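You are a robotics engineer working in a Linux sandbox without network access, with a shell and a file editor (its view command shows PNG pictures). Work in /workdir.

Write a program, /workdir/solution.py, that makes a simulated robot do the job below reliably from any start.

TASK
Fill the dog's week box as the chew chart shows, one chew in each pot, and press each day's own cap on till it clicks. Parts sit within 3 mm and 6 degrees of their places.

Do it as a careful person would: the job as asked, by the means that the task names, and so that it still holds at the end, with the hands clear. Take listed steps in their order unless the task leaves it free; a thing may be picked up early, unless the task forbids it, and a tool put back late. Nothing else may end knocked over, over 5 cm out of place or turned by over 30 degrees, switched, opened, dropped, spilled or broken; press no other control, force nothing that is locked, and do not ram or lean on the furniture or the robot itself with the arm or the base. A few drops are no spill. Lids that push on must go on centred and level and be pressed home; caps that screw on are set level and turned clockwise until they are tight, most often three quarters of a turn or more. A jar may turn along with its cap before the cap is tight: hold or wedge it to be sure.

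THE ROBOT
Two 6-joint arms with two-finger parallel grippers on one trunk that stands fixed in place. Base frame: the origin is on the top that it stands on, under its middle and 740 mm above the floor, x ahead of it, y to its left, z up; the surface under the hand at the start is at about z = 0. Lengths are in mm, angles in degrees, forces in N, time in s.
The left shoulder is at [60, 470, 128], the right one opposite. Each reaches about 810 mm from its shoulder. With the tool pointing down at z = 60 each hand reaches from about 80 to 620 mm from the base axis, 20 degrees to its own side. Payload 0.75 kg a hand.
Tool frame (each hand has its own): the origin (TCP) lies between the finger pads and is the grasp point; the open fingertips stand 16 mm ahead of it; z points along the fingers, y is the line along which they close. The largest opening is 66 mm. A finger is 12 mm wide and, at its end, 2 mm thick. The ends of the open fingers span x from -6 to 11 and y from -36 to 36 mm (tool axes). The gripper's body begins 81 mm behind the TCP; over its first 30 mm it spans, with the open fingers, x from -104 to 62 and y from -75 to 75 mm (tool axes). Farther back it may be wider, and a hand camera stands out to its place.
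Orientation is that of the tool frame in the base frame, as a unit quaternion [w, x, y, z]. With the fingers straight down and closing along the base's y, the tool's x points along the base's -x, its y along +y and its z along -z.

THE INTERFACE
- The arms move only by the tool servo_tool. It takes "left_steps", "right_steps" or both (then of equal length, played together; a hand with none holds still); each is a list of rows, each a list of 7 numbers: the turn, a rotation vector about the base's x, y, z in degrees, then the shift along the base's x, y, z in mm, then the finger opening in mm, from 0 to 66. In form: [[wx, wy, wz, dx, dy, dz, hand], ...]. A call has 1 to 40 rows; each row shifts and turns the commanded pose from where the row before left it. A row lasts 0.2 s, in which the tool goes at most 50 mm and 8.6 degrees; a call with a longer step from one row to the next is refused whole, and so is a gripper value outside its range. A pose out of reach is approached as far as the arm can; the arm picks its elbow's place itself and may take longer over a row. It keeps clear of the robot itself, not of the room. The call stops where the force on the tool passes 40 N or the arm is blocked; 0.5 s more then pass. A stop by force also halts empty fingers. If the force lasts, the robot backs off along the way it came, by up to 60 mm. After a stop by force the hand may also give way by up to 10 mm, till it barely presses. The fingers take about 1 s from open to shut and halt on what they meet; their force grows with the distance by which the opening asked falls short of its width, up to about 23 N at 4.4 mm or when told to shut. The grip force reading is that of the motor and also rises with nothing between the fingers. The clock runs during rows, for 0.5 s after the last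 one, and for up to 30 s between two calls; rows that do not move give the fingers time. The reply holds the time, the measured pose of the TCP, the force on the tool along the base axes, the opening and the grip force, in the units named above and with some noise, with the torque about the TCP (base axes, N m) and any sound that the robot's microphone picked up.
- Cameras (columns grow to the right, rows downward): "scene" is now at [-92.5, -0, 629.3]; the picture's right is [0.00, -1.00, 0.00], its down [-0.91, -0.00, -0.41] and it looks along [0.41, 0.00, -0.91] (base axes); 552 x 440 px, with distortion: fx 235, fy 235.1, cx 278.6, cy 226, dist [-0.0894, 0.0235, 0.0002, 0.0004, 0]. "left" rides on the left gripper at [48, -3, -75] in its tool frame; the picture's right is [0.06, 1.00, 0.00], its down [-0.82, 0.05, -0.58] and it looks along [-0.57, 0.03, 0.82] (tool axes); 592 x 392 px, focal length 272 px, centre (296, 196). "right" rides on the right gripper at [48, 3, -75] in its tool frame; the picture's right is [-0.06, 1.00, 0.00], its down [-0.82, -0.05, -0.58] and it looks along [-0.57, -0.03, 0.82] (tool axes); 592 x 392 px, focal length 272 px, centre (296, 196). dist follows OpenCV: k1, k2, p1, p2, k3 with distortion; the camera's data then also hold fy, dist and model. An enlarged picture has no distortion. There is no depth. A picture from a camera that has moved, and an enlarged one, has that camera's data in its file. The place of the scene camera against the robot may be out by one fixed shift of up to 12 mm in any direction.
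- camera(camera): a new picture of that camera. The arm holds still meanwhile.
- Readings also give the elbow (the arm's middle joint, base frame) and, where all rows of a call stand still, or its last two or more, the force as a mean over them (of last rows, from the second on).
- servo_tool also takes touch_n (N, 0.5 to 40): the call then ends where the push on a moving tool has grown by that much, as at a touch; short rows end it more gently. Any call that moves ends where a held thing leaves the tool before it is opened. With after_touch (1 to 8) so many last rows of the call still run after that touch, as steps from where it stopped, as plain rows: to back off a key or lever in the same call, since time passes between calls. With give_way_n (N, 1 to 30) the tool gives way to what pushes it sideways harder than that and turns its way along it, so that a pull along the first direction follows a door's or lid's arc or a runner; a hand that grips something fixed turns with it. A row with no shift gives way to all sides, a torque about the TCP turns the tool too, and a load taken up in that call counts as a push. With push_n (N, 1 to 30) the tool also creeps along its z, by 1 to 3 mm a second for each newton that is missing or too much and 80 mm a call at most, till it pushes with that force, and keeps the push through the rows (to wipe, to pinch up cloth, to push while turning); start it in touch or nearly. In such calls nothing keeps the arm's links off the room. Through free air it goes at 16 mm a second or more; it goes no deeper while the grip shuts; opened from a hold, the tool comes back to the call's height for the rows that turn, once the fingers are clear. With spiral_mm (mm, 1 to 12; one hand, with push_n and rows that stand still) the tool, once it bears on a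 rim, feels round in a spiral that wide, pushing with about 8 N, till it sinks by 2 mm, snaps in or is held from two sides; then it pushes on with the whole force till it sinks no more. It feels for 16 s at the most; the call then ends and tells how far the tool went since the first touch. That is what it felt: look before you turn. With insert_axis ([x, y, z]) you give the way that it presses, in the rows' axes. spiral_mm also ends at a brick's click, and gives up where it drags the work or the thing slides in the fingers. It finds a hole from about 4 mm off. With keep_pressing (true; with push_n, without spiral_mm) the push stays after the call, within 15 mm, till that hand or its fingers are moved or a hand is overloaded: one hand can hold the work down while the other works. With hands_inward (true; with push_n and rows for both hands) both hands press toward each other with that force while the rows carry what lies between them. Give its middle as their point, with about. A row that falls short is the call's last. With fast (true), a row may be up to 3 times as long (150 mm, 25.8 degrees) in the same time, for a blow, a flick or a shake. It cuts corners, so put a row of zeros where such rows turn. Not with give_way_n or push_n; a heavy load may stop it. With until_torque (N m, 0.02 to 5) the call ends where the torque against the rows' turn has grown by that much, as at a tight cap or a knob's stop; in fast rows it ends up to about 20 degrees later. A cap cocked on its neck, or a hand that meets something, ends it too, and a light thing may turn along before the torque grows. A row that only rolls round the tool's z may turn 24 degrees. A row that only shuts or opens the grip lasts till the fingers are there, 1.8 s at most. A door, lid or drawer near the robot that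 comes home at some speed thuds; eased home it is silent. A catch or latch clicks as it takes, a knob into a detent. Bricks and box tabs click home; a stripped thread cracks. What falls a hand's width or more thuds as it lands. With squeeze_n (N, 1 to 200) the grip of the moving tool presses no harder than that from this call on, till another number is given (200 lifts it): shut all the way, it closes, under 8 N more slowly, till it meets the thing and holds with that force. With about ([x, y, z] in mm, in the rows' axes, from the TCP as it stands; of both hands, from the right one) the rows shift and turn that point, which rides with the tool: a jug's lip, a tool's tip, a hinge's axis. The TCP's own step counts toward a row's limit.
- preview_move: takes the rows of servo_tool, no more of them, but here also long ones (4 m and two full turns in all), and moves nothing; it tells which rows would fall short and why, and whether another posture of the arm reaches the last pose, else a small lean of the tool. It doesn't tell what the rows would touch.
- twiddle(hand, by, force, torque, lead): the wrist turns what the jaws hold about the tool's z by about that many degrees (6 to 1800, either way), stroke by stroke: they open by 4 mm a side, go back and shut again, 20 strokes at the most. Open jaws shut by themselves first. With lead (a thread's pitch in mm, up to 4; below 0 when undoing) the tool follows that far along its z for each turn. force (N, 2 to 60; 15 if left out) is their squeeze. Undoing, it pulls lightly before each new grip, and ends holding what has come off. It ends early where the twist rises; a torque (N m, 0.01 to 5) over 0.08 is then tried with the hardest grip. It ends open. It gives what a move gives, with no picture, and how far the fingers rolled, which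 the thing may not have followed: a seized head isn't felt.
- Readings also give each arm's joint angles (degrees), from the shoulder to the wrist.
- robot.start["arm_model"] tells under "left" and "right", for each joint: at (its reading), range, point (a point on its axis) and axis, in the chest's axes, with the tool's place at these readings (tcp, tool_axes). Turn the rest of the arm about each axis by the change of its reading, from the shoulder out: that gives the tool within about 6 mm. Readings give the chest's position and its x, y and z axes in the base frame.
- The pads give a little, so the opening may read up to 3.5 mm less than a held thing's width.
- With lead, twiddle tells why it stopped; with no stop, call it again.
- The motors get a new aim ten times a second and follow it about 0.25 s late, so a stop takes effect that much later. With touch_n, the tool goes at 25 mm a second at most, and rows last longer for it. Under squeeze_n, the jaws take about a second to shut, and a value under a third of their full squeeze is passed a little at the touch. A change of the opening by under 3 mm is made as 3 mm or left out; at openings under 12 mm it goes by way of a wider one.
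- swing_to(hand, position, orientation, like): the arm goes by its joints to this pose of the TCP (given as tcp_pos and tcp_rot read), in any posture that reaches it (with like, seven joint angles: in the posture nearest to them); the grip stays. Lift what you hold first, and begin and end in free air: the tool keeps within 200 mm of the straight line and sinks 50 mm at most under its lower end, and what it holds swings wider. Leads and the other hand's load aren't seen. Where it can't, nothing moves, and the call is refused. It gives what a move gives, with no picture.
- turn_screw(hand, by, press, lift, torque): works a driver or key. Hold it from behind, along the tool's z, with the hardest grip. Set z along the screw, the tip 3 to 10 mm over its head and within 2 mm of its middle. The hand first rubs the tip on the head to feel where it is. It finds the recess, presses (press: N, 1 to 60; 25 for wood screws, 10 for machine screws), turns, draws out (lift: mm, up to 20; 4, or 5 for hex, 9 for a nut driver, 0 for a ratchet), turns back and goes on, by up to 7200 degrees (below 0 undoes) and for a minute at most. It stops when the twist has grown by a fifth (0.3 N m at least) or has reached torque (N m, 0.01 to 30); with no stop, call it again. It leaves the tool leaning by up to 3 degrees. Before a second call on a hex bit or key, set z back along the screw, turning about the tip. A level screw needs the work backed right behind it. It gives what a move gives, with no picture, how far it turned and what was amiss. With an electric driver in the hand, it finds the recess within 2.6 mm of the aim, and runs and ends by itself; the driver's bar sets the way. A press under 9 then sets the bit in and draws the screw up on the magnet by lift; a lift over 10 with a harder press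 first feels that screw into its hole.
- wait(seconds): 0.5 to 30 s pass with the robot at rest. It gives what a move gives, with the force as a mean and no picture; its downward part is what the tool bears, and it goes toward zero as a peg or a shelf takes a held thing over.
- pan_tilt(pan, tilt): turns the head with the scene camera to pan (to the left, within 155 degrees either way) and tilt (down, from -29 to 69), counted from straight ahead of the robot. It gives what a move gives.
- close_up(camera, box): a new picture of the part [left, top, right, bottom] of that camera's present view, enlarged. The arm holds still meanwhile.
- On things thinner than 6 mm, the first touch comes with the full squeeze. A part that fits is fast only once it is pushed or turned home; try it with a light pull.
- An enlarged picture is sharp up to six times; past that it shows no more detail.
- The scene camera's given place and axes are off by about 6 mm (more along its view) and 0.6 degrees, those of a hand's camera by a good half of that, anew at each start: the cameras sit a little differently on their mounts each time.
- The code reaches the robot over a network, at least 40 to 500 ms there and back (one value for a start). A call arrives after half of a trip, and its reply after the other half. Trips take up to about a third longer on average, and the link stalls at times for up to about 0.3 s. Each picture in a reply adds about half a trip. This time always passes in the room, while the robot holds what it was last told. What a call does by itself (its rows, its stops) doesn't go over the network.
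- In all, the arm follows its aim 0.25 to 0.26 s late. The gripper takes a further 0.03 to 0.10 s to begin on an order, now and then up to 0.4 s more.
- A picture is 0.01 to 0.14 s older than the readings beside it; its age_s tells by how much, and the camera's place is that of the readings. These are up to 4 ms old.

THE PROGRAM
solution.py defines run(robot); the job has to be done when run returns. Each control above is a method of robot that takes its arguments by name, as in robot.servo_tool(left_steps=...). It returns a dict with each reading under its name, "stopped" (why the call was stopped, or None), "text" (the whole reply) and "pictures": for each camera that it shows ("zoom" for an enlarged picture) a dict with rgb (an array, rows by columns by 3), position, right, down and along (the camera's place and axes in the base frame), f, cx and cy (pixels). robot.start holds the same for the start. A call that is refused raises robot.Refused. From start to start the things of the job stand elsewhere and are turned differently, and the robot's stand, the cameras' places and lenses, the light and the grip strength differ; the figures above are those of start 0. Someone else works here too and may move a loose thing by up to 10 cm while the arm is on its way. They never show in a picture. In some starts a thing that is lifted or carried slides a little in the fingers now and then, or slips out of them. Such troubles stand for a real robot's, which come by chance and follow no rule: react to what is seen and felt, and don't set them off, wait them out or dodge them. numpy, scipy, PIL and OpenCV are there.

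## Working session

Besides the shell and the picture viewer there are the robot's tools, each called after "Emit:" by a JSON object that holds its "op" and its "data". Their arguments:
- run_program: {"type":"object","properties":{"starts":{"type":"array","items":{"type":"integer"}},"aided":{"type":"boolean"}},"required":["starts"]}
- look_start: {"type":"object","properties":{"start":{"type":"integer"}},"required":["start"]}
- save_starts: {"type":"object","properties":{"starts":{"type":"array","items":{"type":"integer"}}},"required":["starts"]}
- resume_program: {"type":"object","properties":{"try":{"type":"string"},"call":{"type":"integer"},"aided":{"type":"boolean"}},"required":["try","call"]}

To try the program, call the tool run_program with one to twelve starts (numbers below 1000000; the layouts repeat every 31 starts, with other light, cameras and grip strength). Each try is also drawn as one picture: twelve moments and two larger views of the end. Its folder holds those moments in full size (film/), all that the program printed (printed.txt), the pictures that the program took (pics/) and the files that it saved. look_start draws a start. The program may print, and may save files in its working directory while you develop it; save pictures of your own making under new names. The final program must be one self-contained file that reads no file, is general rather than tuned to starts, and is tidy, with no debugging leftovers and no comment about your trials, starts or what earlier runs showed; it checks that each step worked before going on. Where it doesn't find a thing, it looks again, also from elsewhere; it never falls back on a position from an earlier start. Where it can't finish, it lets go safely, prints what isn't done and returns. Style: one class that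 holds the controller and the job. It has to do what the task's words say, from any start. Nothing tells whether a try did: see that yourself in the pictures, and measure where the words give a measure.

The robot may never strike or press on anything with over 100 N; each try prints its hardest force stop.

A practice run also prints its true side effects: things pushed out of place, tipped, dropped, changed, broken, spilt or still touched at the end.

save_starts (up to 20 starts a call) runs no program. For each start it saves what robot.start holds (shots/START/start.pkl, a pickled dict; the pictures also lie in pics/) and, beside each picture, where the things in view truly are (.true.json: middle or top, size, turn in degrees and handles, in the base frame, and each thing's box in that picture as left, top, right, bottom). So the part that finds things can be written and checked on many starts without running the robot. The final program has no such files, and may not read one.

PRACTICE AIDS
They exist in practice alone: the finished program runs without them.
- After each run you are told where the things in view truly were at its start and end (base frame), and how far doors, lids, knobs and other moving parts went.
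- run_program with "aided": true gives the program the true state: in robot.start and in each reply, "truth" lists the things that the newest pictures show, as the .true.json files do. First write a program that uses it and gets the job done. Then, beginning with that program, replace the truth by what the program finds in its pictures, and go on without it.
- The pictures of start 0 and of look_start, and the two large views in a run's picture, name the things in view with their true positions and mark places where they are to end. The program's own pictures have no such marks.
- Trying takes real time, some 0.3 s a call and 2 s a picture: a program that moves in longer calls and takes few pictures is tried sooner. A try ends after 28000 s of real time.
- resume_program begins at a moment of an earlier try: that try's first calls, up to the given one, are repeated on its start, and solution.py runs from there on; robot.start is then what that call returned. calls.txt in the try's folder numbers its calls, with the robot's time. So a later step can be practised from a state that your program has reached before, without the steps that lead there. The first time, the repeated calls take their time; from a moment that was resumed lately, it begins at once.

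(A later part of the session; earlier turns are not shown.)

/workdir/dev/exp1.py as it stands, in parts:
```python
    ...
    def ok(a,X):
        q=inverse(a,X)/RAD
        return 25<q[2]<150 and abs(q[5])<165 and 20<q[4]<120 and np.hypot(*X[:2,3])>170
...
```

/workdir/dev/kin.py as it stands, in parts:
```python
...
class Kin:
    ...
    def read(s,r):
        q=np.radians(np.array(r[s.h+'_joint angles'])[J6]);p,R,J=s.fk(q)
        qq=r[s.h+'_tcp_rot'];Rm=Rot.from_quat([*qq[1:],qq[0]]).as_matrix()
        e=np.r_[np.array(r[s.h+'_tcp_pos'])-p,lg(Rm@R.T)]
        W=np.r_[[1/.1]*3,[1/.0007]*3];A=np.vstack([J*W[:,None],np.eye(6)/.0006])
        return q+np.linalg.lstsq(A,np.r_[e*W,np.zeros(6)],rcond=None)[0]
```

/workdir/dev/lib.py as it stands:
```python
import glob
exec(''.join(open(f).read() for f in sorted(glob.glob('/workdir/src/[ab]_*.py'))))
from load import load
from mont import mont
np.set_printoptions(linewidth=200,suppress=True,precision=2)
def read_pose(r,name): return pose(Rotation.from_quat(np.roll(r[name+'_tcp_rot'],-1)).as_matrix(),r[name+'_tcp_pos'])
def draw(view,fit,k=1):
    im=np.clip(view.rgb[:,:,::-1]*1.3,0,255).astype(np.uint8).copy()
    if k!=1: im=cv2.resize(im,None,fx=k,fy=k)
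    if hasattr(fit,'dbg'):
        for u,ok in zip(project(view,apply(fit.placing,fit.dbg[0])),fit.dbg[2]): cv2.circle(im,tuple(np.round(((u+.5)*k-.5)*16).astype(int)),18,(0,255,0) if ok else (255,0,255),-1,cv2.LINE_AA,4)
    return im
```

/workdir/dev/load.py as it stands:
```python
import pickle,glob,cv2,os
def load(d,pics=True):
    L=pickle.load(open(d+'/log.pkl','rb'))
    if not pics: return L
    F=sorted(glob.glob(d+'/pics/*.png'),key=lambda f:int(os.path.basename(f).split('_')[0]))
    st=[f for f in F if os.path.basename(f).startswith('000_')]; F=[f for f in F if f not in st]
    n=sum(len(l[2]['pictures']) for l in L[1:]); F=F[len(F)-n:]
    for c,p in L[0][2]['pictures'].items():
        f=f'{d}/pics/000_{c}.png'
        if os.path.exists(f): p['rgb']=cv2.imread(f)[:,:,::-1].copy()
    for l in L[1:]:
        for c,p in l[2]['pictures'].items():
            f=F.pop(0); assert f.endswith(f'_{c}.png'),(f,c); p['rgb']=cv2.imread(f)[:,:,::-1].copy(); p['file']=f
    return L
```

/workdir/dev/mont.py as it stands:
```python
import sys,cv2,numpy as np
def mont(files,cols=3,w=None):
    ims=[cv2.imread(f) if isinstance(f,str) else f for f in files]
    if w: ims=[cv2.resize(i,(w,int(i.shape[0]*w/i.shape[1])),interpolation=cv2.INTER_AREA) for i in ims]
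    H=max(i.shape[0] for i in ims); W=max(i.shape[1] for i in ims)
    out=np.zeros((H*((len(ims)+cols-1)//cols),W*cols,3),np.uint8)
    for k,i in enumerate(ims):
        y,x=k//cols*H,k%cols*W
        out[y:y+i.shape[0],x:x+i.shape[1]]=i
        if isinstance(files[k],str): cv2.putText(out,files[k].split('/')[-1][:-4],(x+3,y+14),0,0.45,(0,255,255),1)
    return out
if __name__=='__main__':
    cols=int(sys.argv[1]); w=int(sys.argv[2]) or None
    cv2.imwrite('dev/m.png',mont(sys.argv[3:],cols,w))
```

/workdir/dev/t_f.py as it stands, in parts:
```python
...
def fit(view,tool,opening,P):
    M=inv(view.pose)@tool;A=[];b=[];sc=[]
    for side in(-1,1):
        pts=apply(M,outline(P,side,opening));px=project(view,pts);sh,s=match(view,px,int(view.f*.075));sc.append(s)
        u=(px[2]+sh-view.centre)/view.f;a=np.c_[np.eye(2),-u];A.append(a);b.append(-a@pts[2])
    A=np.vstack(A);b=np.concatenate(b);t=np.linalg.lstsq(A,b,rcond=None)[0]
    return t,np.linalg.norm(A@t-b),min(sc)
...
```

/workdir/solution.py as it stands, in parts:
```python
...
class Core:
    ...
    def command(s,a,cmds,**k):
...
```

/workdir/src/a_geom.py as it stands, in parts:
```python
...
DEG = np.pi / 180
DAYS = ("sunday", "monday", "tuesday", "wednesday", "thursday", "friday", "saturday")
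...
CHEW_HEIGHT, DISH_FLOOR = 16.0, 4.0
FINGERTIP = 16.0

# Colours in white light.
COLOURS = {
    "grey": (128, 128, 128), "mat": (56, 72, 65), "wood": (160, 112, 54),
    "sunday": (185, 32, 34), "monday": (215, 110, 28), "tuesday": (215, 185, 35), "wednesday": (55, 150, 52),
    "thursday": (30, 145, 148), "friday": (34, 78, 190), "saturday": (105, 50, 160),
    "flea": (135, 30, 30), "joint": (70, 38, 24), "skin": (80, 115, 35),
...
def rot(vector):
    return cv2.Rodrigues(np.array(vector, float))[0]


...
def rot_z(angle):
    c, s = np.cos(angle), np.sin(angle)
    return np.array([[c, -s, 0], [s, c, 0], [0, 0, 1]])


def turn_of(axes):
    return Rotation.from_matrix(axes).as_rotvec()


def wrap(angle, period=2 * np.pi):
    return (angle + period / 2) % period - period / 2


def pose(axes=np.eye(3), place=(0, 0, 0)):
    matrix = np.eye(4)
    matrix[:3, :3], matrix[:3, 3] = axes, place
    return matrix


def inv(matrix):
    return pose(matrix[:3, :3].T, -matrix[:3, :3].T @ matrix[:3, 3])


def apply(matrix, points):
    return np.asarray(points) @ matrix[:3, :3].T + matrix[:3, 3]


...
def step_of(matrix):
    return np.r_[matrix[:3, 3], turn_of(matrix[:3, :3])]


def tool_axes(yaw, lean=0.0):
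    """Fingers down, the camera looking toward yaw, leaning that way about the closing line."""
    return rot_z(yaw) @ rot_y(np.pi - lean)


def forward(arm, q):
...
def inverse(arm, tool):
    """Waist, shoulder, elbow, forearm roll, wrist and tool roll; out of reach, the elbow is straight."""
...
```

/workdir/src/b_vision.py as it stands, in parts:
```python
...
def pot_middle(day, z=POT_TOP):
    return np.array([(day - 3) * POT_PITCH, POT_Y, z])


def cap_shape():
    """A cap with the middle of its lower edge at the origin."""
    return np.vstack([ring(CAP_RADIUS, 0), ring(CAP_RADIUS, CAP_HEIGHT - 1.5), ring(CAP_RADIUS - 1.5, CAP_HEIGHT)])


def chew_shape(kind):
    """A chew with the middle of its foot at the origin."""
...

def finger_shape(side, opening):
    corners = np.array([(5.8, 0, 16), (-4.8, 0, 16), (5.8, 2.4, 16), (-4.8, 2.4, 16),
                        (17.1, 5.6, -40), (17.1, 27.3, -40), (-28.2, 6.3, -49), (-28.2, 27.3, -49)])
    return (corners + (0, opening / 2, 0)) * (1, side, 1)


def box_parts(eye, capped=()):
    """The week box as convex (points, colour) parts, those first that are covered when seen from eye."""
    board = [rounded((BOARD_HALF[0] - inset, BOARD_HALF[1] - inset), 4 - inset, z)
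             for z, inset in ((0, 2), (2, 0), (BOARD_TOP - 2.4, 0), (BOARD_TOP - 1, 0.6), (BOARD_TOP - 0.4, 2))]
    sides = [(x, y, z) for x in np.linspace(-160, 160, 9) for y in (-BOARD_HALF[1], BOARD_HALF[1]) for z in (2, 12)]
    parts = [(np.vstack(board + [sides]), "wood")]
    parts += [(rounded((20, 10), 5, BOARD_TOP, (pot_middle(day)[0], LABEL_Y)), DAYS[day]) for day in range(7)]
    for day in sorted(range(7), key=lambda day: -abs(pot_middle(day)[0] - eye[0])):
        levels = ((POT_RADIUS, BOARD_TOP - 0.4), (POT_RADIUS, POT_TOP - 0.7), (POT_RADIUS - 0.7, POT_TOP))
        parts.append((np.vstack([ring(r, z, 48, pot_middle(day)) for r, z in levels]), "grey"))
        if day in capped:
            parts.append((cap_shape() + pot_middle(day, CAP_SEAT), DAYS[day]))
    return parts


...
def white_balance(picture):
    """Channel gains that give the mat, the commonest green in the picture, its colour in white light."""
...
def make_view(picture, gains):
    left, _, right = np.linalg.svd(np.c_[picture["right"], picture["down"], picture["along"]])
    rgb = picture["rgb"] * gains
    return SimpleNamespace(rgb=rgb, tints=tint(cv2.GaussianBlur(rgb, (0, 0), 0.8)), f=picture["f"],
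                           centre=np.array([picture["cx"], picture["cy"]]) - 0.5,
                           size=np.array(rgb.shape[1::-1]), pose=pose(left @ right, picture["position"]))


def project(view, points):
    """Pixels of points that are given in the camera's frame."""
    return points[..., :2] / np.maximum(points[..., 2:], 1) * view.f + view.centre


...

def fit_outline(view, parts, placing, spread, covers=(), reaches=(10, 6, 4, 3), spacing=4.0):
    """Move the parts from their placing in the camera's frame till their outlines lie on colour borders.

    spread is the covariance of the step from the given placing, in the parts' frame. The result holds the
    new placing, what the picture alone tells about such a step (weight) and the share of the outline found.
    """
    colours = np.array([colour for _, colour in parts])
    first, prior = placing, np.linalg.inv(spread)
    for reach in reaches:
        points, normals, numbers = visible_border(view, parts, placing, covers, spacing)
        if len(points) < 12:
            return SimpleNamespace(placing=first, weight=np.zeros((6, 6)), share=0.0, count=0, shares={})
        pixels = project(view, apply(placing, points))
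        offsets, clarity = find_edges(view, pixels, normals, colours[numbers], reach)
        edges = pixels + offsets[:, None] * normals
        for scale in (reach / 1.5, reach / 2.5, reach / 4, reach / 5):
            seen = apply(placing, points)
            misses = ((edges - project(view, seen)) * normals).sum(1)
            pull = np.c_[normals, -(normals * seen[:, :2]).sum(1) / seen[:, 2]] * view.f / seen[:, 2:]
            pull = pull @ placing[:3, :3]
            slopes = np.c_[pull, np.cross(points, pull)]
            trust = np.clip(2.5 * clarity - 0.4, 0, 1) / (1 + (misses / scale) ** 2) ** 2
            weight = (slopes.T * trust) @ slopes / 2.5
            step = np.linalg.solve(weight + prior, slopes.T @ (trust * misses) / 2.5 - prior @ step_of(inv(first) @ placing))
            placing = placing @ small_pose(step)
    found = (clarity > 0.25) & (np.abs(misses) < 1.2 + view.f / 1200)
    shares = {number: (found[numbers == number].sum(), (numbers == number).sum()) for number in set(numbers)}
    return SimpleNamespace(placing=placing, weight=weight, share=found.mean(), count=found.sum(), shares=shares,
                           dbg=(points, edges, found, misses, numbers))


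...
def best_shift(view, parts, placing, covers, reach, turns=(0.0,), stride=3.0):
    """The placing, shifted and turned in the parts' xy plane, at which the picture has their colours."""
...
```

```bash
cd /workdir && cat > dev/t_f2.py <<'EOF'
from t_f import *
T=[]
for s in range(31):
    st=pickle.load(open(f'shots/{s}/start.pkl','rb'))
    for h in('left','right'):
        v=make_view(st['pictures'][h],np.ones(3,np.float32));tool=read_pose(st,h)
        t,res,sc=fit(v,tool,st[h+'_gripper_width'],[1.84,-4.09,.57,.06]);T.append([*((inv(tool)@v.pose)[:3,:3]@t),res,sc])
T=np.array(T);ok=(T[:,3]<.8);print(ok.sum(),np.median(T[ok],0),T[ok].mean(0),T[ok].std(0));print(np.percentile(T[ok],[0,5,25,75,95,100],axis=0))
EOF
python3 dev/t_f2.py
```

```text
55 [ 3.2  -0.06 -0.15  0.25  0.53] [ 2.88 -0.04  0.13  0.28  0.54] [2.45 1.93 2.65 0.19 0.1 ]
[[-3.49 -3.8  -4.88  0.01  0.3 ]
 [-1.35 -3.05 -3.56  0.03  0.43]
 [ 1.04 -1.25 -1.52  0.15  0.48]
 [ 4.88  1.19  1.69  0.38  0.59]
 [ 6.57  3.14  4.74  0.68  0.73]
 [ 7.35  4.15  8.88  0.75  0.83]]
```

```bash
cd /workdir
python3 - <<'EOF'
import sys;sys.path.insert(0,'dev')
from lib import *
L=load('runs/007_start19',False)
r=L[1][2];print({k:v for k,v in r.items() if k not in('truth','pictures','text')});print(r['text'])
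print({k:v for k,v in L[0][2]['pictures']['left'].items()})
EOF
```

```text
{'stopped': None, 'time_s': 3.6, 'left_tcp_pos': [268.5, 588.6, 204.8], 'left_tcp_rot': [0.001, -0.256, 0.967, -0.008], 'left_force': [-5.9, -5.7, -3.2], 'left_ft_torque': [-0.18, 0.3, 0.02], 'left_gripper_width': 66.0, 'left_grip_force': 0.0, 'left_joint angles': [-30.4, -22.3, 0.0, 116.8, 0.9, 85.7, -0.9], 'left_elbow': [8.9, 439.9, 427.9], 'right_tcp_pos': [351.5, -45.0, 212.6], 'right_tcp_rot': [-0.004, -0.001, 1.0, -0.007], 'right_force': [3.3, 4.4, 2.7], 'right_ft_torque': [0.0, 0.02, -0.01], 'right_gripper_width': 66.0, 'right_grip_force': 0.1, 'right_joint angles': [55.6, 37.5, 0.0, 36.6, 0.0, 106.9, 55.4], 'right_elbow': [189.9, -279.9, 330.1], "left joints allow a turn about the tool's z of": [170.0, -170.0], 'chest position': [0.0, -0.1, 128.1], 'chest axes': [[1.0, 0.0, 0.0], [0.0, 1.0, 0.0], [0.0, 0.0, 1.0]], 'head pan, tilt': [7.0, 59.5]}
time_s: 3.6
left_tcp_pos: [268.5, 588.6, 204.8]
left_tcp_rot: [0.001, -0.256, 0.967, -0.008]
left_force: [-5.9, -5.7, -3.2]
left_ft_torque: [-0.18, 0.3, 0.02]
left_gripper_width: 66.0
left_grip_force: 0.0
left_joint angles: [-30.4, -22.3, 0.0, 116.8, 0.9, 85.7, -0.9]
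left_elbow: [8.9, 439.9, 427.9]
right_tcp_pos: [351.5, -45.0, 212.6]
right_tcp_rot: [-0.004, -0.001, 1.0, -0.007]
right_force: [3.3, 4.4, 2.7]
right_ft_torque: [0.0, 0.02, -0.01]
right_gripper_width: 66.0
right_grip_force: 0.1
right_joint angles: [55.6, 37.5, 0.0, 36.6, 0.0, 106.9, 55.4]
right_elbow: [189.9, -279.9, 330.1]
left joints allow a turn about the tool's z of: [170.0, -170.0]
chest position: [0.0, -0.1, 128.1]
chest axes: [[1.0, 0.0, 0.0], [0.0, 1.0, 0.0], [0.0, 0.0, 1.0]]
head pan, tilt: [7.0, 59.5]
{'position': array([321.6, 193.4, 289.9]), 'right': array([-0.06,  1.  ,  0.01]), 'down': array([0.82, 0.05, 0.57]), 'along': array([ 0.57,  0.04, -0.82]), 'f': 272.1, 'cx': 296.0, 'cy': 196.0, 'age_s': 0.075}
```

```bash
cd /workdir && python3 - <<'EOF'
s=open('src/a_geom.py').read()
s=s.replace('''FINGERTIP = 16.0
''','''
# The point between the fingertips, in the tool's frame.
TIP = np.array([3.7, 0.0, 16.0])
# How far each joint trails its command, and how unsure its reading is.
FRICTION = np.array([0.13, 1.1, 0.45, 0.1, 0.22, 0.15]) * DEG
JOINT_DOUBT = np.array([1.0, 1.0, 1.2, 3.0, 2.0, 3.0]) * DEG
''')
s=s.replace('''"wood": (160, 112, 54),
    "sunday": (185, 32, 34), "monday": (215, 110, 28), "tuesday": (215, 185, 35), "wednesday": (55, 150, 52),
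    "thursday": (30, 145, 148), "friday": (34, 78, 190), "saturday": (105, 50, 160),''','''"wood": (150, 114, 64),
    "sunday": (170, 40, 38), "monday": (190, 97, 36), "tuesday": (195, 172, 44), "wednesday": (55, 130, 52),
    "thursday": (36, 130, 134), "friday": (38, 78, 175), "saturday": (92, 55, 146),''')
s+='''
def jacobian(arm, q):
    """The tool's shift and turn (base axes) for a unit turn of each joint."""
    here, columns = forward(arm, q), []
    for nudge in np.eye(6) * 1e-4:
        there = forward(arm, q + nudge)
        turn = there[:3, :3] @ here[:3, :3].T
        columns.append([*(there[:3, 3] - here[:3, 3]), turn[2, 1], turn[0, 2], turn[1, 0]])
    return np.array(columns).T / 1e-4


def sag(q):
    """What the command must add for the arm's weight."""
    return np.array([0, -2 * DEG * np.sin(q[1]), 0, 0, 0, 0])


def read_pose(reply, name):
    return pose(Rotation.from_quat(np.roll(reply[name + "_tcp_rot"], -1)).as_matrix(), reply[name + "_tcp_pos"])


def picture_pose(picture):
    left, _, right = np.linalg.svd(np.c_[picture["right"], picture["down"], picture["along"]])
    return pose(left @ right, picture["position"])


'''
open('src/a_geom.py','w').write(s)
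s=open('src/b_vision.py').read()
a=s.index('def finger_shape');b=s.index('def box_parts')
s=s[:a]+'''def fingertip_outline(side, opening):
    """The corners of a fingertip's outline as the hand's camera sees it."""
    corners = np.array([(11.5, 9.8, 2), (8.7, 1.85, 16), (8.7, 0, 16), (-1.2, 0, 16), (-6.2, 0.85, 2)])
    return (corners + (0, opening / 2, 0)) * (1, side, 1)


def finger_shape(side, opening):
    root = np.array([(20, 5, -40), (20, 29, -40), (-25, 4, -49), (-25, 29, -49)])
    return np.vstack([fingertip_outline(side, opening), (root + (0, opening / 2, 0)) * (1, side, 1)])


'''+s[b:]
s=s.replace('''    left, _, right = np.linalg.svd(np.c_[picture["right"], picture["down"], picture["along"]])
    rgb = picture''','''    rgb = picture''').replace('pose=pose(left @ right, picture["position"]))','pose=picture_pose(picture))')
s=s.replace('def fit_outline(view, parts, placing, spread, covers=(), reaches=(10, 6, 4, 3), spacing=4.0):','def fit_outline(view, parts, placing, expected, spread, covers, reaches, spacing=4.0):')
s=s.replace('spread is the covariance of the step from the given placing','spread is the covariance of the step from the expected placing')
s=s.replace('first, prior = placing, np.linalg.inv(spread)','prior = np.linalg.inv(spread)').replace('placing=first,','placing=expected,').replace('inv(first) @','inv(expected) @')
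s+='''def match_corners(view, corners, reach):
    """The shift in pixels that lays a line through these corners on edges, and how strong those are."""
    slopes = np.gradient(cv2.GaussianBlur(np.log(view.rgb + 25), (0, 0), 1.0), axis=(0, 1))
    patches = []
    for first, second in zip(corners, corners[1:]):
        length = np.linalg.norm(second - first)
        along = (second - first) / length
        edges = np.tanh(4 * np.linalg.norm(slopes[1] * along[1] - slopes[0] * along[0], axis=2)).astype(np.float32)
        patches += [cv2.getRectSubPix(edges, (2 * reach + 1,) * 2, tuple(first + way * along))
                    for way in np.arange(0.5, length, 1.5)]
    scores = np.mean(patches, 0)
    row, column = np.unravel_index(scores[1:-1, 1:-1].argmax(), (2 * reach - 1,) * 2)
    peak = scores[row:row + 3, column:column + 3]
    between = [(a - c) / (2 * (a - 2 * b + c) - 1e-9) for a, b, c in (peak[1], peak[:, 1])]
    return np.array([column, row]) + 1 + np.clip(between, -1, 1) - reach, peak[1, 1]


def find_fingers(view, placing, opening):
    """The shift of the tool from this placing in the camera's frame, and how far to trust it."""
    slopes, misses, strengths = [], [], []
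    for side in (-1, 1):
        corners = apply(placing, fingertip_outline(side, opening))
        pixels = project(view, corners)
        shift, strength = match_corners(view, pixels, int(0.08 * view.f))
        slopes.append(np.c_[np.eye(2), (view.centre - pixels[2] - shift) / view.f])
        misses.append(-slopes[-1] @ corners[2])
        strengths.append(strength)
    shift, left_over = np.linalg.lstsq(np.vstack(slopes), np.concatenate(misses), rcond=None)[:2]
    return shift, min(strengths) ** 2 / (1 + left_over.sum() ** 2)


'''
open('src/b_vision.py','w').write(s)
EOF
cat > src/c_job.py <<'EOF'
# ---------------------------------------------------------------- the controller and the job

class Setback(Exception):
    """A step did not work."""


def make_arm(start, name):
    model, tool = start["arm_model"][name], read_pose(start, name)
    points = np.array(model["point"])
    arm = SimpleNamespace(name=name, side=1 if name == "left" else -1, shoulder=points[1] + start["chest position"],
                          links=np.linalg.norm(np.diff([points[1], points[3], points[5], model["tcp"]], axis=0), axis=1))
    arm.command, arm.bias = pose(tool_axes(0), tool[:3, 3] + (0, 0, 6)), np.zeros(6)
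    arm.drive_doubt = np.diag(np.r_[3, 3, 6, np.full(3, 0.2 * DEG), np.full(6, 0.4 * DEG)] ** 2)
    arm.offsets, arm.offset_doubt = np.zeros(6), np.diag(JOINT_DOUBT ** 2)
    arm.given_mount = arm.mount = inv(tool) @ picture_pose(start["pictures"][name])
    arm.gains, arm.finger_shifts, arm.opening, arm.held = white_balance(start["pictures"][name]), [], 66.0, None
    return arm


def make_thing(kind, colour, place, yaw=0.0):
    return SimpleNamespace(kind=kind, colour=colour, pose=pose(rot_z(yaw), place), viewer=None)


class WeekBoxJob:
    def __init__(self, robot):
        self.robot = robot
        self.arms = [make_arm(robot.start, name) for name in ("left", "right")]
        self.capped = set()
        self.note(robot.start)

    # ------------------------------------------------------------ moving the soft joints

    def note(self, reply):
        self.reply = reply
        for arm in self.arms:
            arm.q = inverse(arm, read_pose(reply, arm.name))
            arm.width = reply[arm.name + "_gripper_width"]

    def send(self, arm, aims, **options):
        """Command these joint angles, one after the other."""
        rows = []
        for aim in aims:
            tool = forward(arm, aim)
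            turn = turn_of(tool[:3, :3] @ arm.command[:3, :3].T) / DEG
            shift = tool[:3, 3] - arm.command[:3, 3]
            count = int(max(np.linalg.norm(turn) / 8.4, np.linalg.norm(shift) / 49)) + 1
            rows += [[*map(float, turn / count), *map(float, shift / count), float(arm.opening)]] * count
            arm.command = tool
        for first in range(0, len(rows), 40):
            self.note(self.robot.servo_tool(**{arm.name + "_steps": rows[first:first + 40]}, **options))
            if self.reply["stopped"]:
                break

    def aim(self, arm, q, way=0):
        """The command that brings the joints to q when they come this way; with no way it keeps them there."""
        return q + sag(q) + arm.bias + way * FRICTION

    def learn(self, arm, aim, way, doubt, travel):
        """Learn, from where the joints have come to rest, where the command lies and what they need."""
        arm.drive_doubt = arm.drive_doubt + np.diag(np.r_[np.zeros(6), np.full(6, (0.03 * DEG) ** 2 + (0.006 * travel) ** 2)])
        slopes = np.c_[-np.linalg.inv(jacobian(arm, aim)), np.eye(6)]
        gain = arm.drive_doubt @ slopes.T @ np.linalg.inv(slopes @ arm.drive_doubt @ slopes.T + np.diag(doubt ** 2))
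        step = gain @ (aim - self.aim(arm, arm.q, way))
        arm.drive_doubt = arm.drive_doubt - gain @ slopes @ arm.drive_doubt
        arm.command = pose(rot(step[3:6]) @ arm.command[:3, :3], arm.command[:3, 3] + step[:3])
        arm.bias = arm.bias + step[6:]

    def follow(self, arm, path, learn=True):
        """Go through these joint readings and come to rest at the last."""
        way, run, aims, start = np.zeros(6), np.zeros(6), [], arm.q
        for before, q in zip([start, *path], path):
            moving = np.abs(q - before) > 0.01 * DEG
            run = np.where(moving & (np.sign(q - before) != way), 0, run) + q - before
            way = np.where(moving, np.sign(q - before), way)
            if not aims:
                aims.append(self.aim(arm, before, 0.8 * way))
            aims.append(self.aim(arm, q, way))
        rest = self.aim(arm, path[-1])
        self.send(arm, aims + aims[-1:] * 4 + [rest])
        travel = np.abs(path[-1] - start).sum()
        arm.offset_doubt = arm.offset_doubt + np.eye(6) * ((0.02 * DEG) ** 2 + min(0.004 * travel, 0.2 * DEG) ** 2)
        if learn and not self.reply["stopped"]:
            self.learn(arm, aims[-1], way, np.where(way, 0.08 * DEG + 0.1 * FRICTION, 2 * FRICTION + DEG), travel)

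    def tool(self, arm):
        """Where the tool truly is."""
        return forward(arm, arm.q + arm.offsets)

    def joints(self, arm, tool):
        """The readings at which the tool truly has this pose."""
        return inverse(arm, tool) - arm.offsets

    def line(self, arm, first, last, pace=35.0):
        """Joint readings along a straight line between two others, slowing toward its end."""
        ends = [forward(arm, q) for q in (first, last)]
        shift = ends[1][:3, 3] - ends[0][:3, 3]
        turn = max(abs(last[5] - first[5] - last[0] + first[0]), np.abs(last - first)[:5].max())
        count = int(max(np.linalg.norm(shift) / pace, turn / (6 * DEG))) + 1
        shares = np.r_[np.arange(1, count), count - 0.4, count - 0.1, count] / count
        return [inverse(arm, pose(forward(arm, first + share * (last - first))[:3, :3], ends[0][:3, 3] + share * shift))
                for share in shares]

    def move(self, arm, tool, pace=35.0):
        self.follow(arm, self.line(arm, arm.q, self.joints(arm, tool), pace))

    def turn_shoulder(self, arm, angle, learn=True):
        """Raise or lower the hand while friction holds all other joints still."""
        count = int(abs(angle - arm.q[1]) / (0.6 * DEG)) + 1
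        self.follow(arm, [np.r_[arm.q[0], value, arm.q[2:]] for value in np.linspace(arm.q[1], angle, count + 1)[1:]], learn)

    def grip(self, arm, opening, **options):
        arm.opening = opening
        self.send(arm, [inverse(arm, arm.command)] * 2, **options)

    def park(self, arm):
        outward = arm.side * 30 * DEG
        self.move(arm, pose(tool_axes(outward), arm.shoulder + rot_z(outward) @ (240, 0, 72)))

    # ------------------------------------------------------------ seeing with the hand's camera

    def hand_view(self, arm, points=None):
        """A picture from the hand, enlarged round these world points, with the camera's true pose."""
        if points is None:
            picture = self.robot.camera(camera=arm.name)["pictures"][arm.name]
        else:
            plain = make_view(self.robot.start["pictures"][arm.name], arm.gains)
            pixels = project(plain, apply(inv(self.tool(arm) @ arm.mount), points))
            half = np.minimum(max(np.ptp(pixels, axis=0) / plain.size) * plain.size / 2 + (18, 12), plain.size / 2)
            middle = np.clip((pixels.max(0) + pixels.min(0)) / 2, half, plain.size - half)
            box = [int(edge) for edge in np.r_[middle - half, middle + half]]
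            picture = self.robot.close_up(camera=arm.name, box=box)["pictures"]["zoom"]
        view = make_view(picture, arm.gains)
        arm.q = inverse(arm, view.pose @ inv(arm.given_mount))
        if points is None and not arm.held:
            self.find_mount(arm, view)
        view.pose = self.tool(arm) @ arm.mount
        view.covers = [apply(inv(arm.mount), finger_shape(side, arm.width - 1)) for side in (-1, 1)]
        return view

    def find_mount(self, arm, view):
        """Refine where the camera sits against the fingertips that it sees."""
        arm.finger_shifts.append(find_fingers(view, inv(arm.given_mount), arm.width))
        shifts, trust = (np.array(column) for column in zip(*arm.finger_shifts))
        agree = trust / (1 + ((shifts[:, None] - shifts) ** 2).sum(2)) ** 2
        weights = agree[(agree.sum(1) * trust ** 0.5).argmax()]
        middle = weights @ shifts / weights.sum()
        weights = trust / (1 + ((shifts - middle) ** 2).sum(1) / 2) ** 2
        arm.mount = arm.given_mount @ pose(place=-weights @ shifts / weights.sum())

    def parts(self, thing, placing):
        if thing.kind == "box":
            return box_parts(inv(placing)[:3, 3], self.capped)
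        return [(cap_shape() if thing.kind == "cap" else chew_shape(thing.colour), thing.colour)]

    def locate(self, arm, thing, view, reach=0.0):
        """Fit a standing thing in a hand's view; this refines both its place and the arm's offsets."""
        covers = view.covers + ([apply(inv(arm.mount) @ arm.grasp, self.parts(arm.held, None)[0][0])] if arm.held else [])
        expected = placing = inv(view.pose) @ thing.pose
        parts = self.parts(thing, placing)
        turns = {"box": (-3, 0, 3), "cap": (0,), "chew": np.arange(-45, 45, 10)}[thing.kind]
        if reach:
            placing = best_shift(view, parts, placing, covers, reach, np.array(turns) * DEG, max(1.5, reach / 10))
        moved = step_of(inv(expected) @ placing)
        own = np.diag(np.r_[np.full(2, 1.5 + reach), 0.2, 0.1 * DEG, 0.1 * DEG, 0.3 * DEG + abs(moved[5])] ** 2)
        if thing.kind == "chew":
            expected = expected @ pose(rot_z(moved[5]))
            own[5, 5] = (10 * DEG) ** 2
        slopes = jacobian(arm, arm.q + arm.offsets)
        slopes[:3] += np.cross(slopes[3:].T, thing.pose[:3, 3] - self.tool(arm)[:3, 3]).T
        slopes = -np.kron(np.eye(2), (view.pose @ expected)[:3, :3].T) @ slopes
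        spread = slopes @ arm.offset_doubt @ slopes.T + own
        fit = fit_outline(view, parts, placing, expected, spread, covers, (10, 6, 4, 3) if reach else (6, 4, 3))
        if fit.share < 0.5:
            return False
        gain = arm.offset_doubt @ slopes.T @ np.linalg.inv(spread)
        arm.offsets = arm.offsets + gain @ step_of(inv(expected) @ fit.placing)
        arm.offset_doubt = arm.offset_doubt - gain @ (spread - np.linalg.inv(np.linalg.inv(spread) + fit.weight)) @ gain.T
        view.pose = self.tool(arm) @ arm.mount
        found = view.pose @ fit.placing
        thing.pose = pose(rot_z(np.arctan2(found[1, 0], found[0, 0])), [*found[:2, 3], thing.pose[2, 3]])
        return True

    def locate_held(self, arm, view):
        """Fit the held thing in a hand's view; this refines how it sits between the fingers."""
        expected = inv(arm.mount) @ arm.grasp
        spread = np.diag(np.r_[2, 2, 1.5, 1.5 * DEG, 1.5 * DEG, 5 * DEG] ** 2)
        fit = fit_outline(view, self.parts(arm.held, None), expected, expected, spread, view.covers, (16, 10, 6, 4, 3))
        if fit.share > 0.5:
            arm.grasp = arm.mount @ fit.placing
        return fit.share > 0.5


def run(robot):
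    WeekBoxJob(robot).work()
EOF
cat > dev/rec.py <<'EOF'

import pickle as _pk, os as _os
_OUT=open('dev.txt','w')
np.set_printoptions(linewidth=220,suppress=True,precision=2)
def log(*a): print(f'[{len(_R.log)-1}]',*a,file=_OUT,flush=True)
class _Rec:
    def __init__(s,robot):
        global _R; _R=s
        s._r=robot; s.start=robot.start; s.Refused=robot.Refused; s.log=[('start',{},s._strip(robot.start),'')]; s.tag=''; s.truth={}; s._t(robot.start)
    def _t(s,r):
        if r.get('truth'): s.now=r['truth']; s.truth.update({t['name']:t for t in r['truth']})
    def _strip(s,r):
        r=dict(r); r['pictures']={c:{k:v for k,v in p.items() if k!='rgb'} for c,p in r.get('pictures',{}).items()}; return r
    def __getattr__(s,n):
        f=getattr(s._r,n)
        def g(**k):
            r=f(**k); s.log.append((n,k,s._strip(r),s.tag)); s._t(r)
            if r.get('stopped'): log('STOPPED',r['stopped'])
            for l in r.get('text','').split('\n'):
                if 'sound' in l or 'heard' in l: log('SOUND',l)
            return r
        return g
    def save(s): _pk.dump(s.log,open('log.pkl','wb'))
_fit=fit_outline;_N=[0]
def fit_outline(view,parts,*a,**k):
    f=_fit(view,parts,*a,**k);im=(255*np.clip(view.rgb[:,:,::-1]/230,0,1)**.7).astype(np.uint8).copy()
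    if hasattr(f,'dbg'):
        for u,ok in zip(project(view,apply(f.placing,f.dbg[0])),f.dbg[2]): cv2.circle(im,tuple(np.round(u*16).astype(int)),16,(0,255,0) if ok else (255,0,255),-1,cv2.LINE_AA,4)
    n=len(_R.log)-1;_N[0]+=1;cv2.putText(im,f'{n} {parts[0][1]} {f.share:.2f} {f.count}',(4,18),0,.6,(0,255,255),2)
    cv2.imwrite(f'fit_{n:04d}_{_N[0]:04d}.jpg',im);_R.fit=f
    return f
EOF
cat > dev/exp2.py <<'EOF'

class Exp(WeekBoxJob):
    def look(s,a,t,reach,pts=None):
        ok=s.locate(a,t,s.hand_view(a,pts),reach);log('look',t.kind,t.colour,ok,'share %.2f'%_R.fit.share,t.pose[:3,3],'off',a.offsets/DEG,'mount',a.mount[:3,3]);return ok
    def align(s,a,goal,point,wr=False):
        # goal: true tool pose; point in tool frame
        qg=s.joints(a,goal);q=a.q.copy();q[1]=qg[1];want=apply(goal,point)
        here=forward(a,q+a.offsets);J=jacobian(a,q+a.offsets);J[:3]+=np.cross(J[3:].T,here[:3,:3]@point).T
        e=want-apply(here,point);js=[1,3,4] if wr else [0,1,2];d=np.linalg.solve(J[:3,js],e);q[js]+=d
        return q,e-J[:3,1]*e[2]/J[2,1]
    def work(s):
        R=s.robot;L,a=s.arms
        for x in s.arms: s.park(x);s.hand_view(x)
        s.note(R.pan_tilt(pan=0,tilt=58));R.camera(camera='scene');T=dict(R.truth);B=T['week box'];by=B['yaw']*DEG
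        box=make_thing('box','wood',[*B['centre'][:2],0],by)
        def yaw_at(p):
            az=np.arctan2(*(p-a.shoulder)[1::-1]);return by+np.pi*(abs(wrap(by-az))>np.pi/2)
        def ok(X):
            q=inverse(a,X)/DEG;return 28<q[2]<150 and abs(q[5])<165 and 20<q[4]<120 and np.hypot(*X[:2,3])>170
        def at(p,yaw,z): ax=tool_axes(yaw);return pose(ax,np.r_[p[:2],z]-ax@TIP)
        n=0
        for d in range(6,-1,-1):
            p=apply(box.pose,pot_middle(d));c=np.array(T[DAYS[d]+' cap']['centre']);az=np.arctan2(*(c-a.shoulder)[1::-1])
            if not(ok(at(p,yaw_at(p),90)) and ok(at(c,az,90)) and c[0]<400 and np.hypot(*(c-a.shoulder)[:2])>220): continue
            log('=====',DAYS[d])
            if n==0:
                s.move(a,at(p,yaw_at(p),110));s.look(a,box,24);s.move(a,at(p,yaw_at(p),80));s.look(a,box,0)
            cap=make_thing('cap',DAYS[d],[*c[:2],0])
            s.move(a,at(c,az,85));s.look(a,cap,24)
            g=s.joints(a,at(cap.pose[:3,3],az,4));g[1]-=32/np.hypot(*(c-a.shoulder)[:2]);s.follow(a,s.line(a,a.q,g));log('hover err',(a.q-g)/DEG)
            s.look(a,cap,0);s.look(a,cap,0,apply(cap.pose,cap_shape()))
            for i in range(4):
                q,e=s.align(a,at(cap.pose[:3,3],az,4),TIP,n%2);log('align',e)
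                if np.hypot(*e[:2])<.7: break
                s.follow(a,[np.r_[q[0],a.q[1],q[2:]]])
            for i in range(2):
                s.turn_shoulder(a,q[1]);log('down',apply(inv(cap.pose)@s.tool(a),TIP))
                if abs(a.q[1]-q[1])<.15*DEG: break
            s.hand_view(a);s.grip(a,0);log('grip',a.width,s.reply['right_grip_force'],apply(inv(cap.pose)@s.tool(a),TIP))
            a.held=cap;a.grasp=inv(s.tool(a))@cap.pose;a.grasp[1,3]=0;log('grasp',step_of(pose(tool_axes(az))@a.grasp)*[1,1,1,57.3,57.3,57.3])
            s.turn_shoulder(a,a.q[1]-40/np.hypot(*(c-a.shoulder)[:2]));s.move(a,at(c,az,70))
            def held():
                v=s.hand_view(a,apply(s.tool(a)@a.grasp,cap_shape()));s.locate_held(a,v);log('held %.2f'%_R.fit.share,step_of(pose(tool_axes(az))@a.grasp)*[1,1,1,57.3,57.3,57.3])
            held();p=apply(box.pose,pot_middle(d));s.move(a,at(p,yaw_at(p),70));s.look(a,box,10);held()
            def goal():
                ax=tool_axes(yaw_at(p));up=ax@a.grasp[:3,2];ax=rot(np.cross(up,[0,0,1]))@ax
                return pose(ax,apply(box.pose,pot_middle(d))-ax@a.grasp[:3,3])
            def rel(): X=inv(box.pose)@s.tool(a)@a.grasp;return np.r_[X[:3,3]-pot_middle(d,0),X[:2,2]/DEG]
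            g=s.joints(a,goal());g[1]-=9/np.hypot(*(p-a.shoulder)[:2]);s.follow(a,s.line(a,a.q,g))
            for i in range(5):
                s.look(a,box,0);q,e=s.align(a,goal(),a.grasp[:3,3],n%2);log('align',e,'rel',rel())
                if np.hypot(*e[:2])<.5: break
                s.follow(a,[np.r_[q[0],a.q[1],q[2:]]])
            s.turn_shoulder(a,q[1]+2/500,False);s.look(a,box,0);log('rim',rel())
            J=jacobian(a,a.q);q0=a.q.copy();down=np.linalg.solve(J,[0,0,-1,0,0,0])
            for k in(4,8,12,16,24,32,48,64,80):
                s.send(a,[s.aim(a,q0+down*min(k,13),np.array([0,1,0,0,0,0]))+np.r_[0,max(k-13,0),max(k-13,0)*J[2,2]/J[2,1]*2,0,0,0]/abs(J[2,1])]*3);R.camera(camera='right');t=R.truth[DAYS[d]+' cap']
                log('push',k,rel(),'F',s.reply['right_force'],'true',apply(inv(pose(rot_z(R.truth['week box']['yaw']*DEG),[*R.truth['week box']['centre'][:2],0])),t['centre'])-pot_middle(d,8),t['tilt'])
                if s.reply['stopped'] or 'click' in s.reply['text']: log(s.reply['text'][-300:]);break
            s.send(a,[s.aim(a,a.q)]*2);s.grip(a,60);a.held=None;s.capped.add(d);s.turn_shoulder(a,a.q[1]-40/np.hypot(*(p-a.shoulder)[:2]));s.look(a,box,0);s.grip(a,66);s.move(a,at(p,yaw_at(p),85))
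            log('end',R.truth[DAYS[d]+' cap'],R.truth['week box']['centre'])
            n+=1
            if n==3: break
def run(robot):
    robot=_Rec(robot)
    try: Exp(robot).work()
    finally: robot.save()
EOF
cat > dev/build.sh <<'EOF'
#!/bin/bash
# dev/build.sh [extra dev files]; with none, the final program
cd /workdir
cat src/[a-c]_*.py > solution.py
if [ $# -gt 0 ]; then cat dev/rec.py "$@" >> solution.py; fi
python3 -m py_compile solution.py && wc -l solution.py
EOF
chmod +x dev/build.sh; dev/build.sh dev/exp2.py
```

```text
707 solution.py
```

Emit:
{"op": "run_program", "data": {"starts": [0], "aided": true}}

```text
start 0: the program ran to its end; ended at 214 s after 155 calls; force stops 3, the hardest at 50 N; side effects: wb saturday on the floor; picture: runs/008_start0/film.png
truly, at the start (base frame, mm): week box middle [163.0, -16.0, 18.0], turned -87.0 degrees; flea chew middle [300.0, 313.0, 12.0], turned -120.0 degrees; joint chew middle [318.0, 270.0, 12.0], turned -95.0 degrees; skin chew middle [326.0, 361.0, 12.0], turned -70.0 degrees; joint chew middle [345.0, 319.0, 12.0], turned -45.0 degrees; joint chew middle [340.0, 233.0, 12.0], turned -20.0 degrees; skin chew middle [271.0, 266.0, 12.0], turned 5.0 degrees; joint chew middle [390.0, 319.0, 12.0], turned 30.0 degrees; sunday cap middle [477.0, -459.0, 8.0], turned -14.0 degrees; monday cap middle [301.0, -234.0, 8.0], turned 150.0 degrees; tuesday cap middle [378.0, -472.0, 8.0], turned 163.0 degrees; wednesday cap middle [426.0, -227.0, 8.0], turned -75.0 degrees; thursday cap middle [271.0, -73.0, 8.0], turned 32.0 degrees; friday cap middle [154.0, -282.0, 8.0], turned -75.0 degrees; saturday cap middle [341.0, -341.0, 8.0], turned -69.0 degrees; chew dish middle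 [331.0, 295.0, 6.0], turned -120.0 degrees
truly, at the end (base frame, mm): week box middle [180.0, 26.0, 18.0], turned -86.0 degrees; flea chew middle [300.0, 313.0, 12.0], turned -120.0 degrees; skin chew middle [326.0, 361.0, 12.0], turned -70.0 degrees; joint chew middle [345.0, 319.0, 12.0], turned -45.0 degrees; skin chew middle [271.0, 266.0, 12.0], turned 5.0 degrees; joint chew middle [390.0, 319.0, 12.0], turned 30.0 degrees; sunday cap middle [477.0, -459.0, 8.0], turned -14.0 degrees; thursday cap middle [214.0, -17.0, 34.0], turned 59.0 degrees; friday cap middle [154.0, -282.0, 8.0], turned -75.0 degrees; chew dish middle [331.0, 295.0, 6.0], turned -120.0 degrees; chew chart middle [600.0, -40.0, 133.0], turned -94.0 degrees
```

```bash
cd /workdir && cut -c1-250 runs/008_start0/dev.txt | head -90
```

```text
[6] ===== saturday
[8] look box wood True share 0.95 [175.33 -16.55   0.  ] off [ 0.17  0.03 -0.04 -1.73 -1.88 -0.44] mount [ 49.55   2.85 -73.18]
[10] look box wood True share 0.96 [175.33 -16.53   0.  ] off [ 0.13  0.   -0.01 -1.88 -1.95 -0.37] mount [ 49.55   2.85 -73.18]
[12] look cap saturday True share 0.88 [ 350.98 -345.75    0.  ] off [ 0.14 -0.08 -0.12 -1.88 -1.92 -0.36] mount [ 49.59   2.83 -73.24]
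[13] hover err [ 0.09 -0.18  0.21 -0.2  -0.2   0.02]
[14] look cap saturday True share 0.94 [ 350.8 -345.2    0. ] off [-0.04 -0.07 -0.11 -1.9  -1.89 -0.5 ] mount [ 49.63   2.82 -73.29]
[15] look cap saturday True share 0.81 [ 350.62 -345.16    0.  ] off [-0.17  0.13 -0.18 -1.66 -1.88 -0.66] mount [ 49.63   2.82 -73.29]
[15] align [-0.78  1.19  0.  ]
[16] align [1.08 0.48 0.  ]
[17] align [ 0.18 -0.31  0.  ]
[18] down [0.47 1.5  5.3 ]
[19] down [0.37 2.02 4.89]
[21] grip 42.0 23.0 [0.78 1.69 5.1 ]
[21] grasp [ -4.67  -2.14 -21.09  -0.18   0.04  -0.47]
[24] held 0.84 [ -4.95  -2.48 -20.62  -0.85  -0.2   -1.95]
[26] look box wood True share 0.95 [176.38 -16.42   0.  ] off [-0.12  0.12 -0.16 -1.76 -1.92 -0.64] mount [ 49.64   2.81 -73.29]
[27] held 0.77 [ -5.    -2.6  -20.62  -1.85   0.66  -2.38]
[29] look box wood True share 0.92 [176.2  -16.44   0.  ] off [-0.13  0.09 -0.17 -1.9  -1.94 -0.55] mount [ 49.64   2.81 -73.29]
[29] align [ 0.05 -1.23  0.  ] rel [-3.1   0.96 44.26  1.24 -0.9 ]
[31] look box wood True share 0.92 [176.26 -16.46   0.  ] off [-0.1   0.07 -0.16 -1.96 -1.98 -0.49] mount [ 49.64   2.81 -73.29]
[31] align [ 0.1  -1.04  0.  ] rel [-2.9   0.89 44.17  1.21 -0.96]
[33] look box wood True share 0.92 [176.34 -16.23   0.  ] off [-0.08  0.05 -0.13 -2.   -2.   -0.46] mount [ 49.64   2.81 -73.29]
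[33] align [ 0.5  -0.42  0.  ] rel [-2.33  0.47 44.28  1.11 -0.91]
[35] look box wood True share 0.93 [176.13 -16.2    0.  ] off [-0.08  0.04 -0.12 -2.03 -2.01 -0.44] mount [ 49.64   2.81 -73.29]
[35] align [ 0.82 -0.05  0.  ] rel [-2.14  0.21 45.03  0.96 -0.83]
[37] look box wood True share 0.94 [176.28 -16.5    0.  ] off [-0.05  0.05 -0.12 -2.05 -2.02 -0.41] mount [ 49.64   2.81 -73.29]
[37] align [-0.22 -3.36  0.  ] rel [-6.09  1.77 48.57  1.4  -1.18]
[40] look box wood True share 0.94 [175.99 -16.07   0.  ] off [-0.05  0.04 -0.1  -2.08 -2.03 -0.38] mount [ 49.64   2.81 -73.29]
[40] rim [ 0.39 -0.2  34.15 -1.22 -0.16]
[42] push 4 [ 1.49  0.57 31.49 -1.36 -0.31] F [-2.2, -8.8, 4.3] true [-0.09  2.5  30.  ] 1
[44] push 8 [ 0.67  1.04 31.09 -1.2  -0.33] F [-1.1, -5.5, 12.5] true [-0.94 -0.84 29.  ] 1
[46] push 12 [ 0.36  0.99 30.49 -0.96 -0.42] F [-2.4, -5.9, 21.1] true [-0.94 -0.84 29.  ] 0
[47] SOUND heard: snap
[48] push 16 [ 0.15  0.88 28.4  -0.71 -0.5 ] F [0.5, -3.5, 22.6] true [ 0.06 -0.91 28.  ] 0
[50] push 24 [ 4.86 -0.35 16.66 -1.51 -0.13] F [7.0, 10.7, 21.1] true [-0.14  1.5  28.  ] 0
[51] STOPPED stopped in row 3 (right hand): the force on the tool passed its limit at 46 N (the readings are from after the stop); the commanded pose is now the measured one
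[52] push 32 [ 8.38 -2.52 12.13 -2.14  0.24] F [-0.5, -0.2, 2.9] true [-0.19  0.5  28.  ] 0
[52] .0, 128.0]
chest axes: [[1.0, 0.0, 0.0], [0.0, 1.0, 0.0], [0.0, 0.0, 1.0]]
head pan, tilt: [0.0, 58.1]
stops so far: 1, the hardest at 46 N
stopped in row 3 (right hand): the force on the tool passed its limit at 46 N (the readings are from after the stop); the commanded pose is now the measured one
[53] SOUND heard: pop
[56] look box wood True share 0.74 [179.78 -11.76   0.  ] off [ 0.01 -0.08  0.13 -2.06 -2.02 -0.16] mount [ 49.65   2.81 -73.33]
[58] end {'name': 'saturday cap', 'centre': [197.0, -132.0, 44.0], 'size': [43.0, 43.0, 16.0], 'yaw': 1.0, 'tilt': 0, 'foot_top_z': [36.0, 52.0]} [167.0, -9.0, 18.0]
[58] ===== thursday
[60] look cap thursday True share 0.78 [284.43 -74.69   0.  ] off [ 0.02 -0.12  0.11 -2.06 -2.02 -0.16] mount [ 49.65   2.8  -73.35]
[61] hover err [ 0.24 -0.92  1.06 -0.12 -0.56  0.96]
[62] look cap thursday True share 0.86 [283.43 -75.13   0.  ] off [-0.17  0.08  0.04 -2.12 -2.11 -0.21] mount [ 49.64   2.8  -73.36]
[63] look cap thursday True share 0.94 [283.31 -75.18   0.  ] off [-0.27  0.16  0.02 -1.86 -2.14 -0.23] mount [ 49.64   2.8  -73.36]
[63] align [ 0.11  0.19 -0.  ]
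[64] down [-0.45 -1.67  8.57]
[65] down [-1.86 -4.5   5.05]
[67] grip 42.0 23.0 [-1.32 -4.95  5.46]
[67] grasp [  0.59   1.11 -21.45   0.17   0.1    1.61]
[70] held 0.91 [  0.49   0.5  -20.78  -0.77  -0.6    2.53]
[72] look box wood True share 0.94 [181.25  -9.44   0.  ] off [-0.24  0.06 -0.05 -1.86 -2.1  -0.31] mount [ 49.64   2.8  -73.37]
[73] held 0.92 [  0.51   0.47 -20.69  -0.93  -1.25   2.81]
[75] look box wood True share 0.90 [181.05  -9.14   0.  ] off [-0.28  0.06 -0.02 -1.9  -2.05 -0.31] mount [ 49.64   2.8  -73.37]
[75] align [0.43 0.79 0.  ] rel [-0.88  0.21 44.89  1.1  -0.17]
[77] look box wood True share 0.92 [181.13  -9.32   0.  ] off [-0.26  0.06 -0.03 -1.93 -2.05 -0.28] mount [ 49.64   2.8  -73.37]
[77] align [ 0.11 -1.02  0.  ] rel [-2.75  0.7  45.42  1.49 -0.3 ]
[79] look box wood True share 0.92 [181.09  -9.26   0.  ] off [-0.26  0.07 -0.03 -1.95 -2.04 -0.27] mount [ 49.64   2.8  -73.37]
[79] align [0.33 0.39 0.  ] rel [-1.43  0.4  45.76  1.16 -0.26]
[81] look box wood True share 0.92 [181.16  -9.3    0.  ] off [-0.25  0.07 -0.03 -1.97 -2.04 -0.26] mount [ 49.64   2.8  -73.37]
[81] align [ 0.31 -0.    0.  ] rel [-1.88  0.49 46.15  1.22 -0.3 ]
[83] look box wood True share 0.92 [180.96  -9.37   0.  ] off [-0.26  0.08 -0.05 -1.95 -2.02 -0.27] mount [ 49.64   2.8  -73.37]
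[83] rim [ 0.46 -0.35 34.4  -0.38  0.27]
[85] push 4 [ 1.39  0.23 32.18 -0.45  0.07] F [-0.6, -4.1, 3.2] true [-0.77  0.8  30.  ] 2
[87] push 8 [ 1.42  0.52 31.48 -0.45  0.07] F [-0.3, -4.6, 9.0] true [-0.77  0.8  29.  ] 2
[89] push 12 [ 0.95  0.35 30.9  -0.29  0.07] F [0.8, -0.4, 16.9] true [-0.77  0.8  29.  ] 2
[90] SOUND heard: snap
[91] push 16 [ 1.16  0.01 29.71 -0.12  0.06] F [0.5, -1.6, 17.1] true [ 0.22  0.72 28.  ] 0
[93] push 24 [ 1.74  0.16 25.36  0.2  -0.1 ] F [6.0, 12.2, 22.7] true [ 0.22  0.72 28.  ] 0
[95] push 32 [11.85 -0.9  12.38 -2.29  0.6 ] F [6.4, 12.7, 20.0] true [ 0.22  0.72 28.  ] 0
[96] STOPPED stopped in row 2 (right hand): the force on the tool passed its limit at 50 N (the readings are from after the stop); the commanded pose is now the measured one
[97] push 48 [11.81 -0.96 12.26 -1.72  0.34] F [-2.0, -2.8, -1.7] true [ 0.22  0.72 28.  ] 0
[97] .0, 128.0]
chest axes: [[1.0, 0.0, 0.0], [0.0, 1.0, 0.0], [0.0, 0.0, 1.0]]
head pan, tilt: [0.0, 58.1]
stops so far: 2, the hardest at 50 N
stopped in row 2 (right hand): the force on the tool passed its limit at 50 N (the readings are from after the stop); the commanded pose is now the measured one
[98] SOUND heard: pop
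[100] SOUND heard: thud, thud
[101] look box wood False share 0.05 [180.96  -9.37   0.  ] off [-0.26  0.08 -0.05 -1.95 -2.02 -0.27] mount [ 49.65   2.79 -73.37]
[103] end {'name': 'thursday cap', 'centre': [215.0, -17.0, 34.0], 'size': [43.0, 43.0, 16.0], 'yaw': 58.0, 'tilt': 43, 'foot_top_z': [8.0, 61.0]} [181.0, 26.0, 18.0]
[103] ===== tuesday
[105] look cap tuesday True share 1.00 [ 386.   -482.21    0.  ] off [-0.26  0.13  0.02 -1.92 -2.02 -0.27] mount [ 49.66   2.79 -73.38]
[106] hover err [-0.75 -6.05  8.01  1.34 -6.16  1.67]
[107] look cap tuesday True share 1.00 [ 385.65 -481.16    0.  ] off [-0.52  0.1  -0.13 -2.02 -2.1  -0.29] mount [ 49.66   2.79 -73.39]
```

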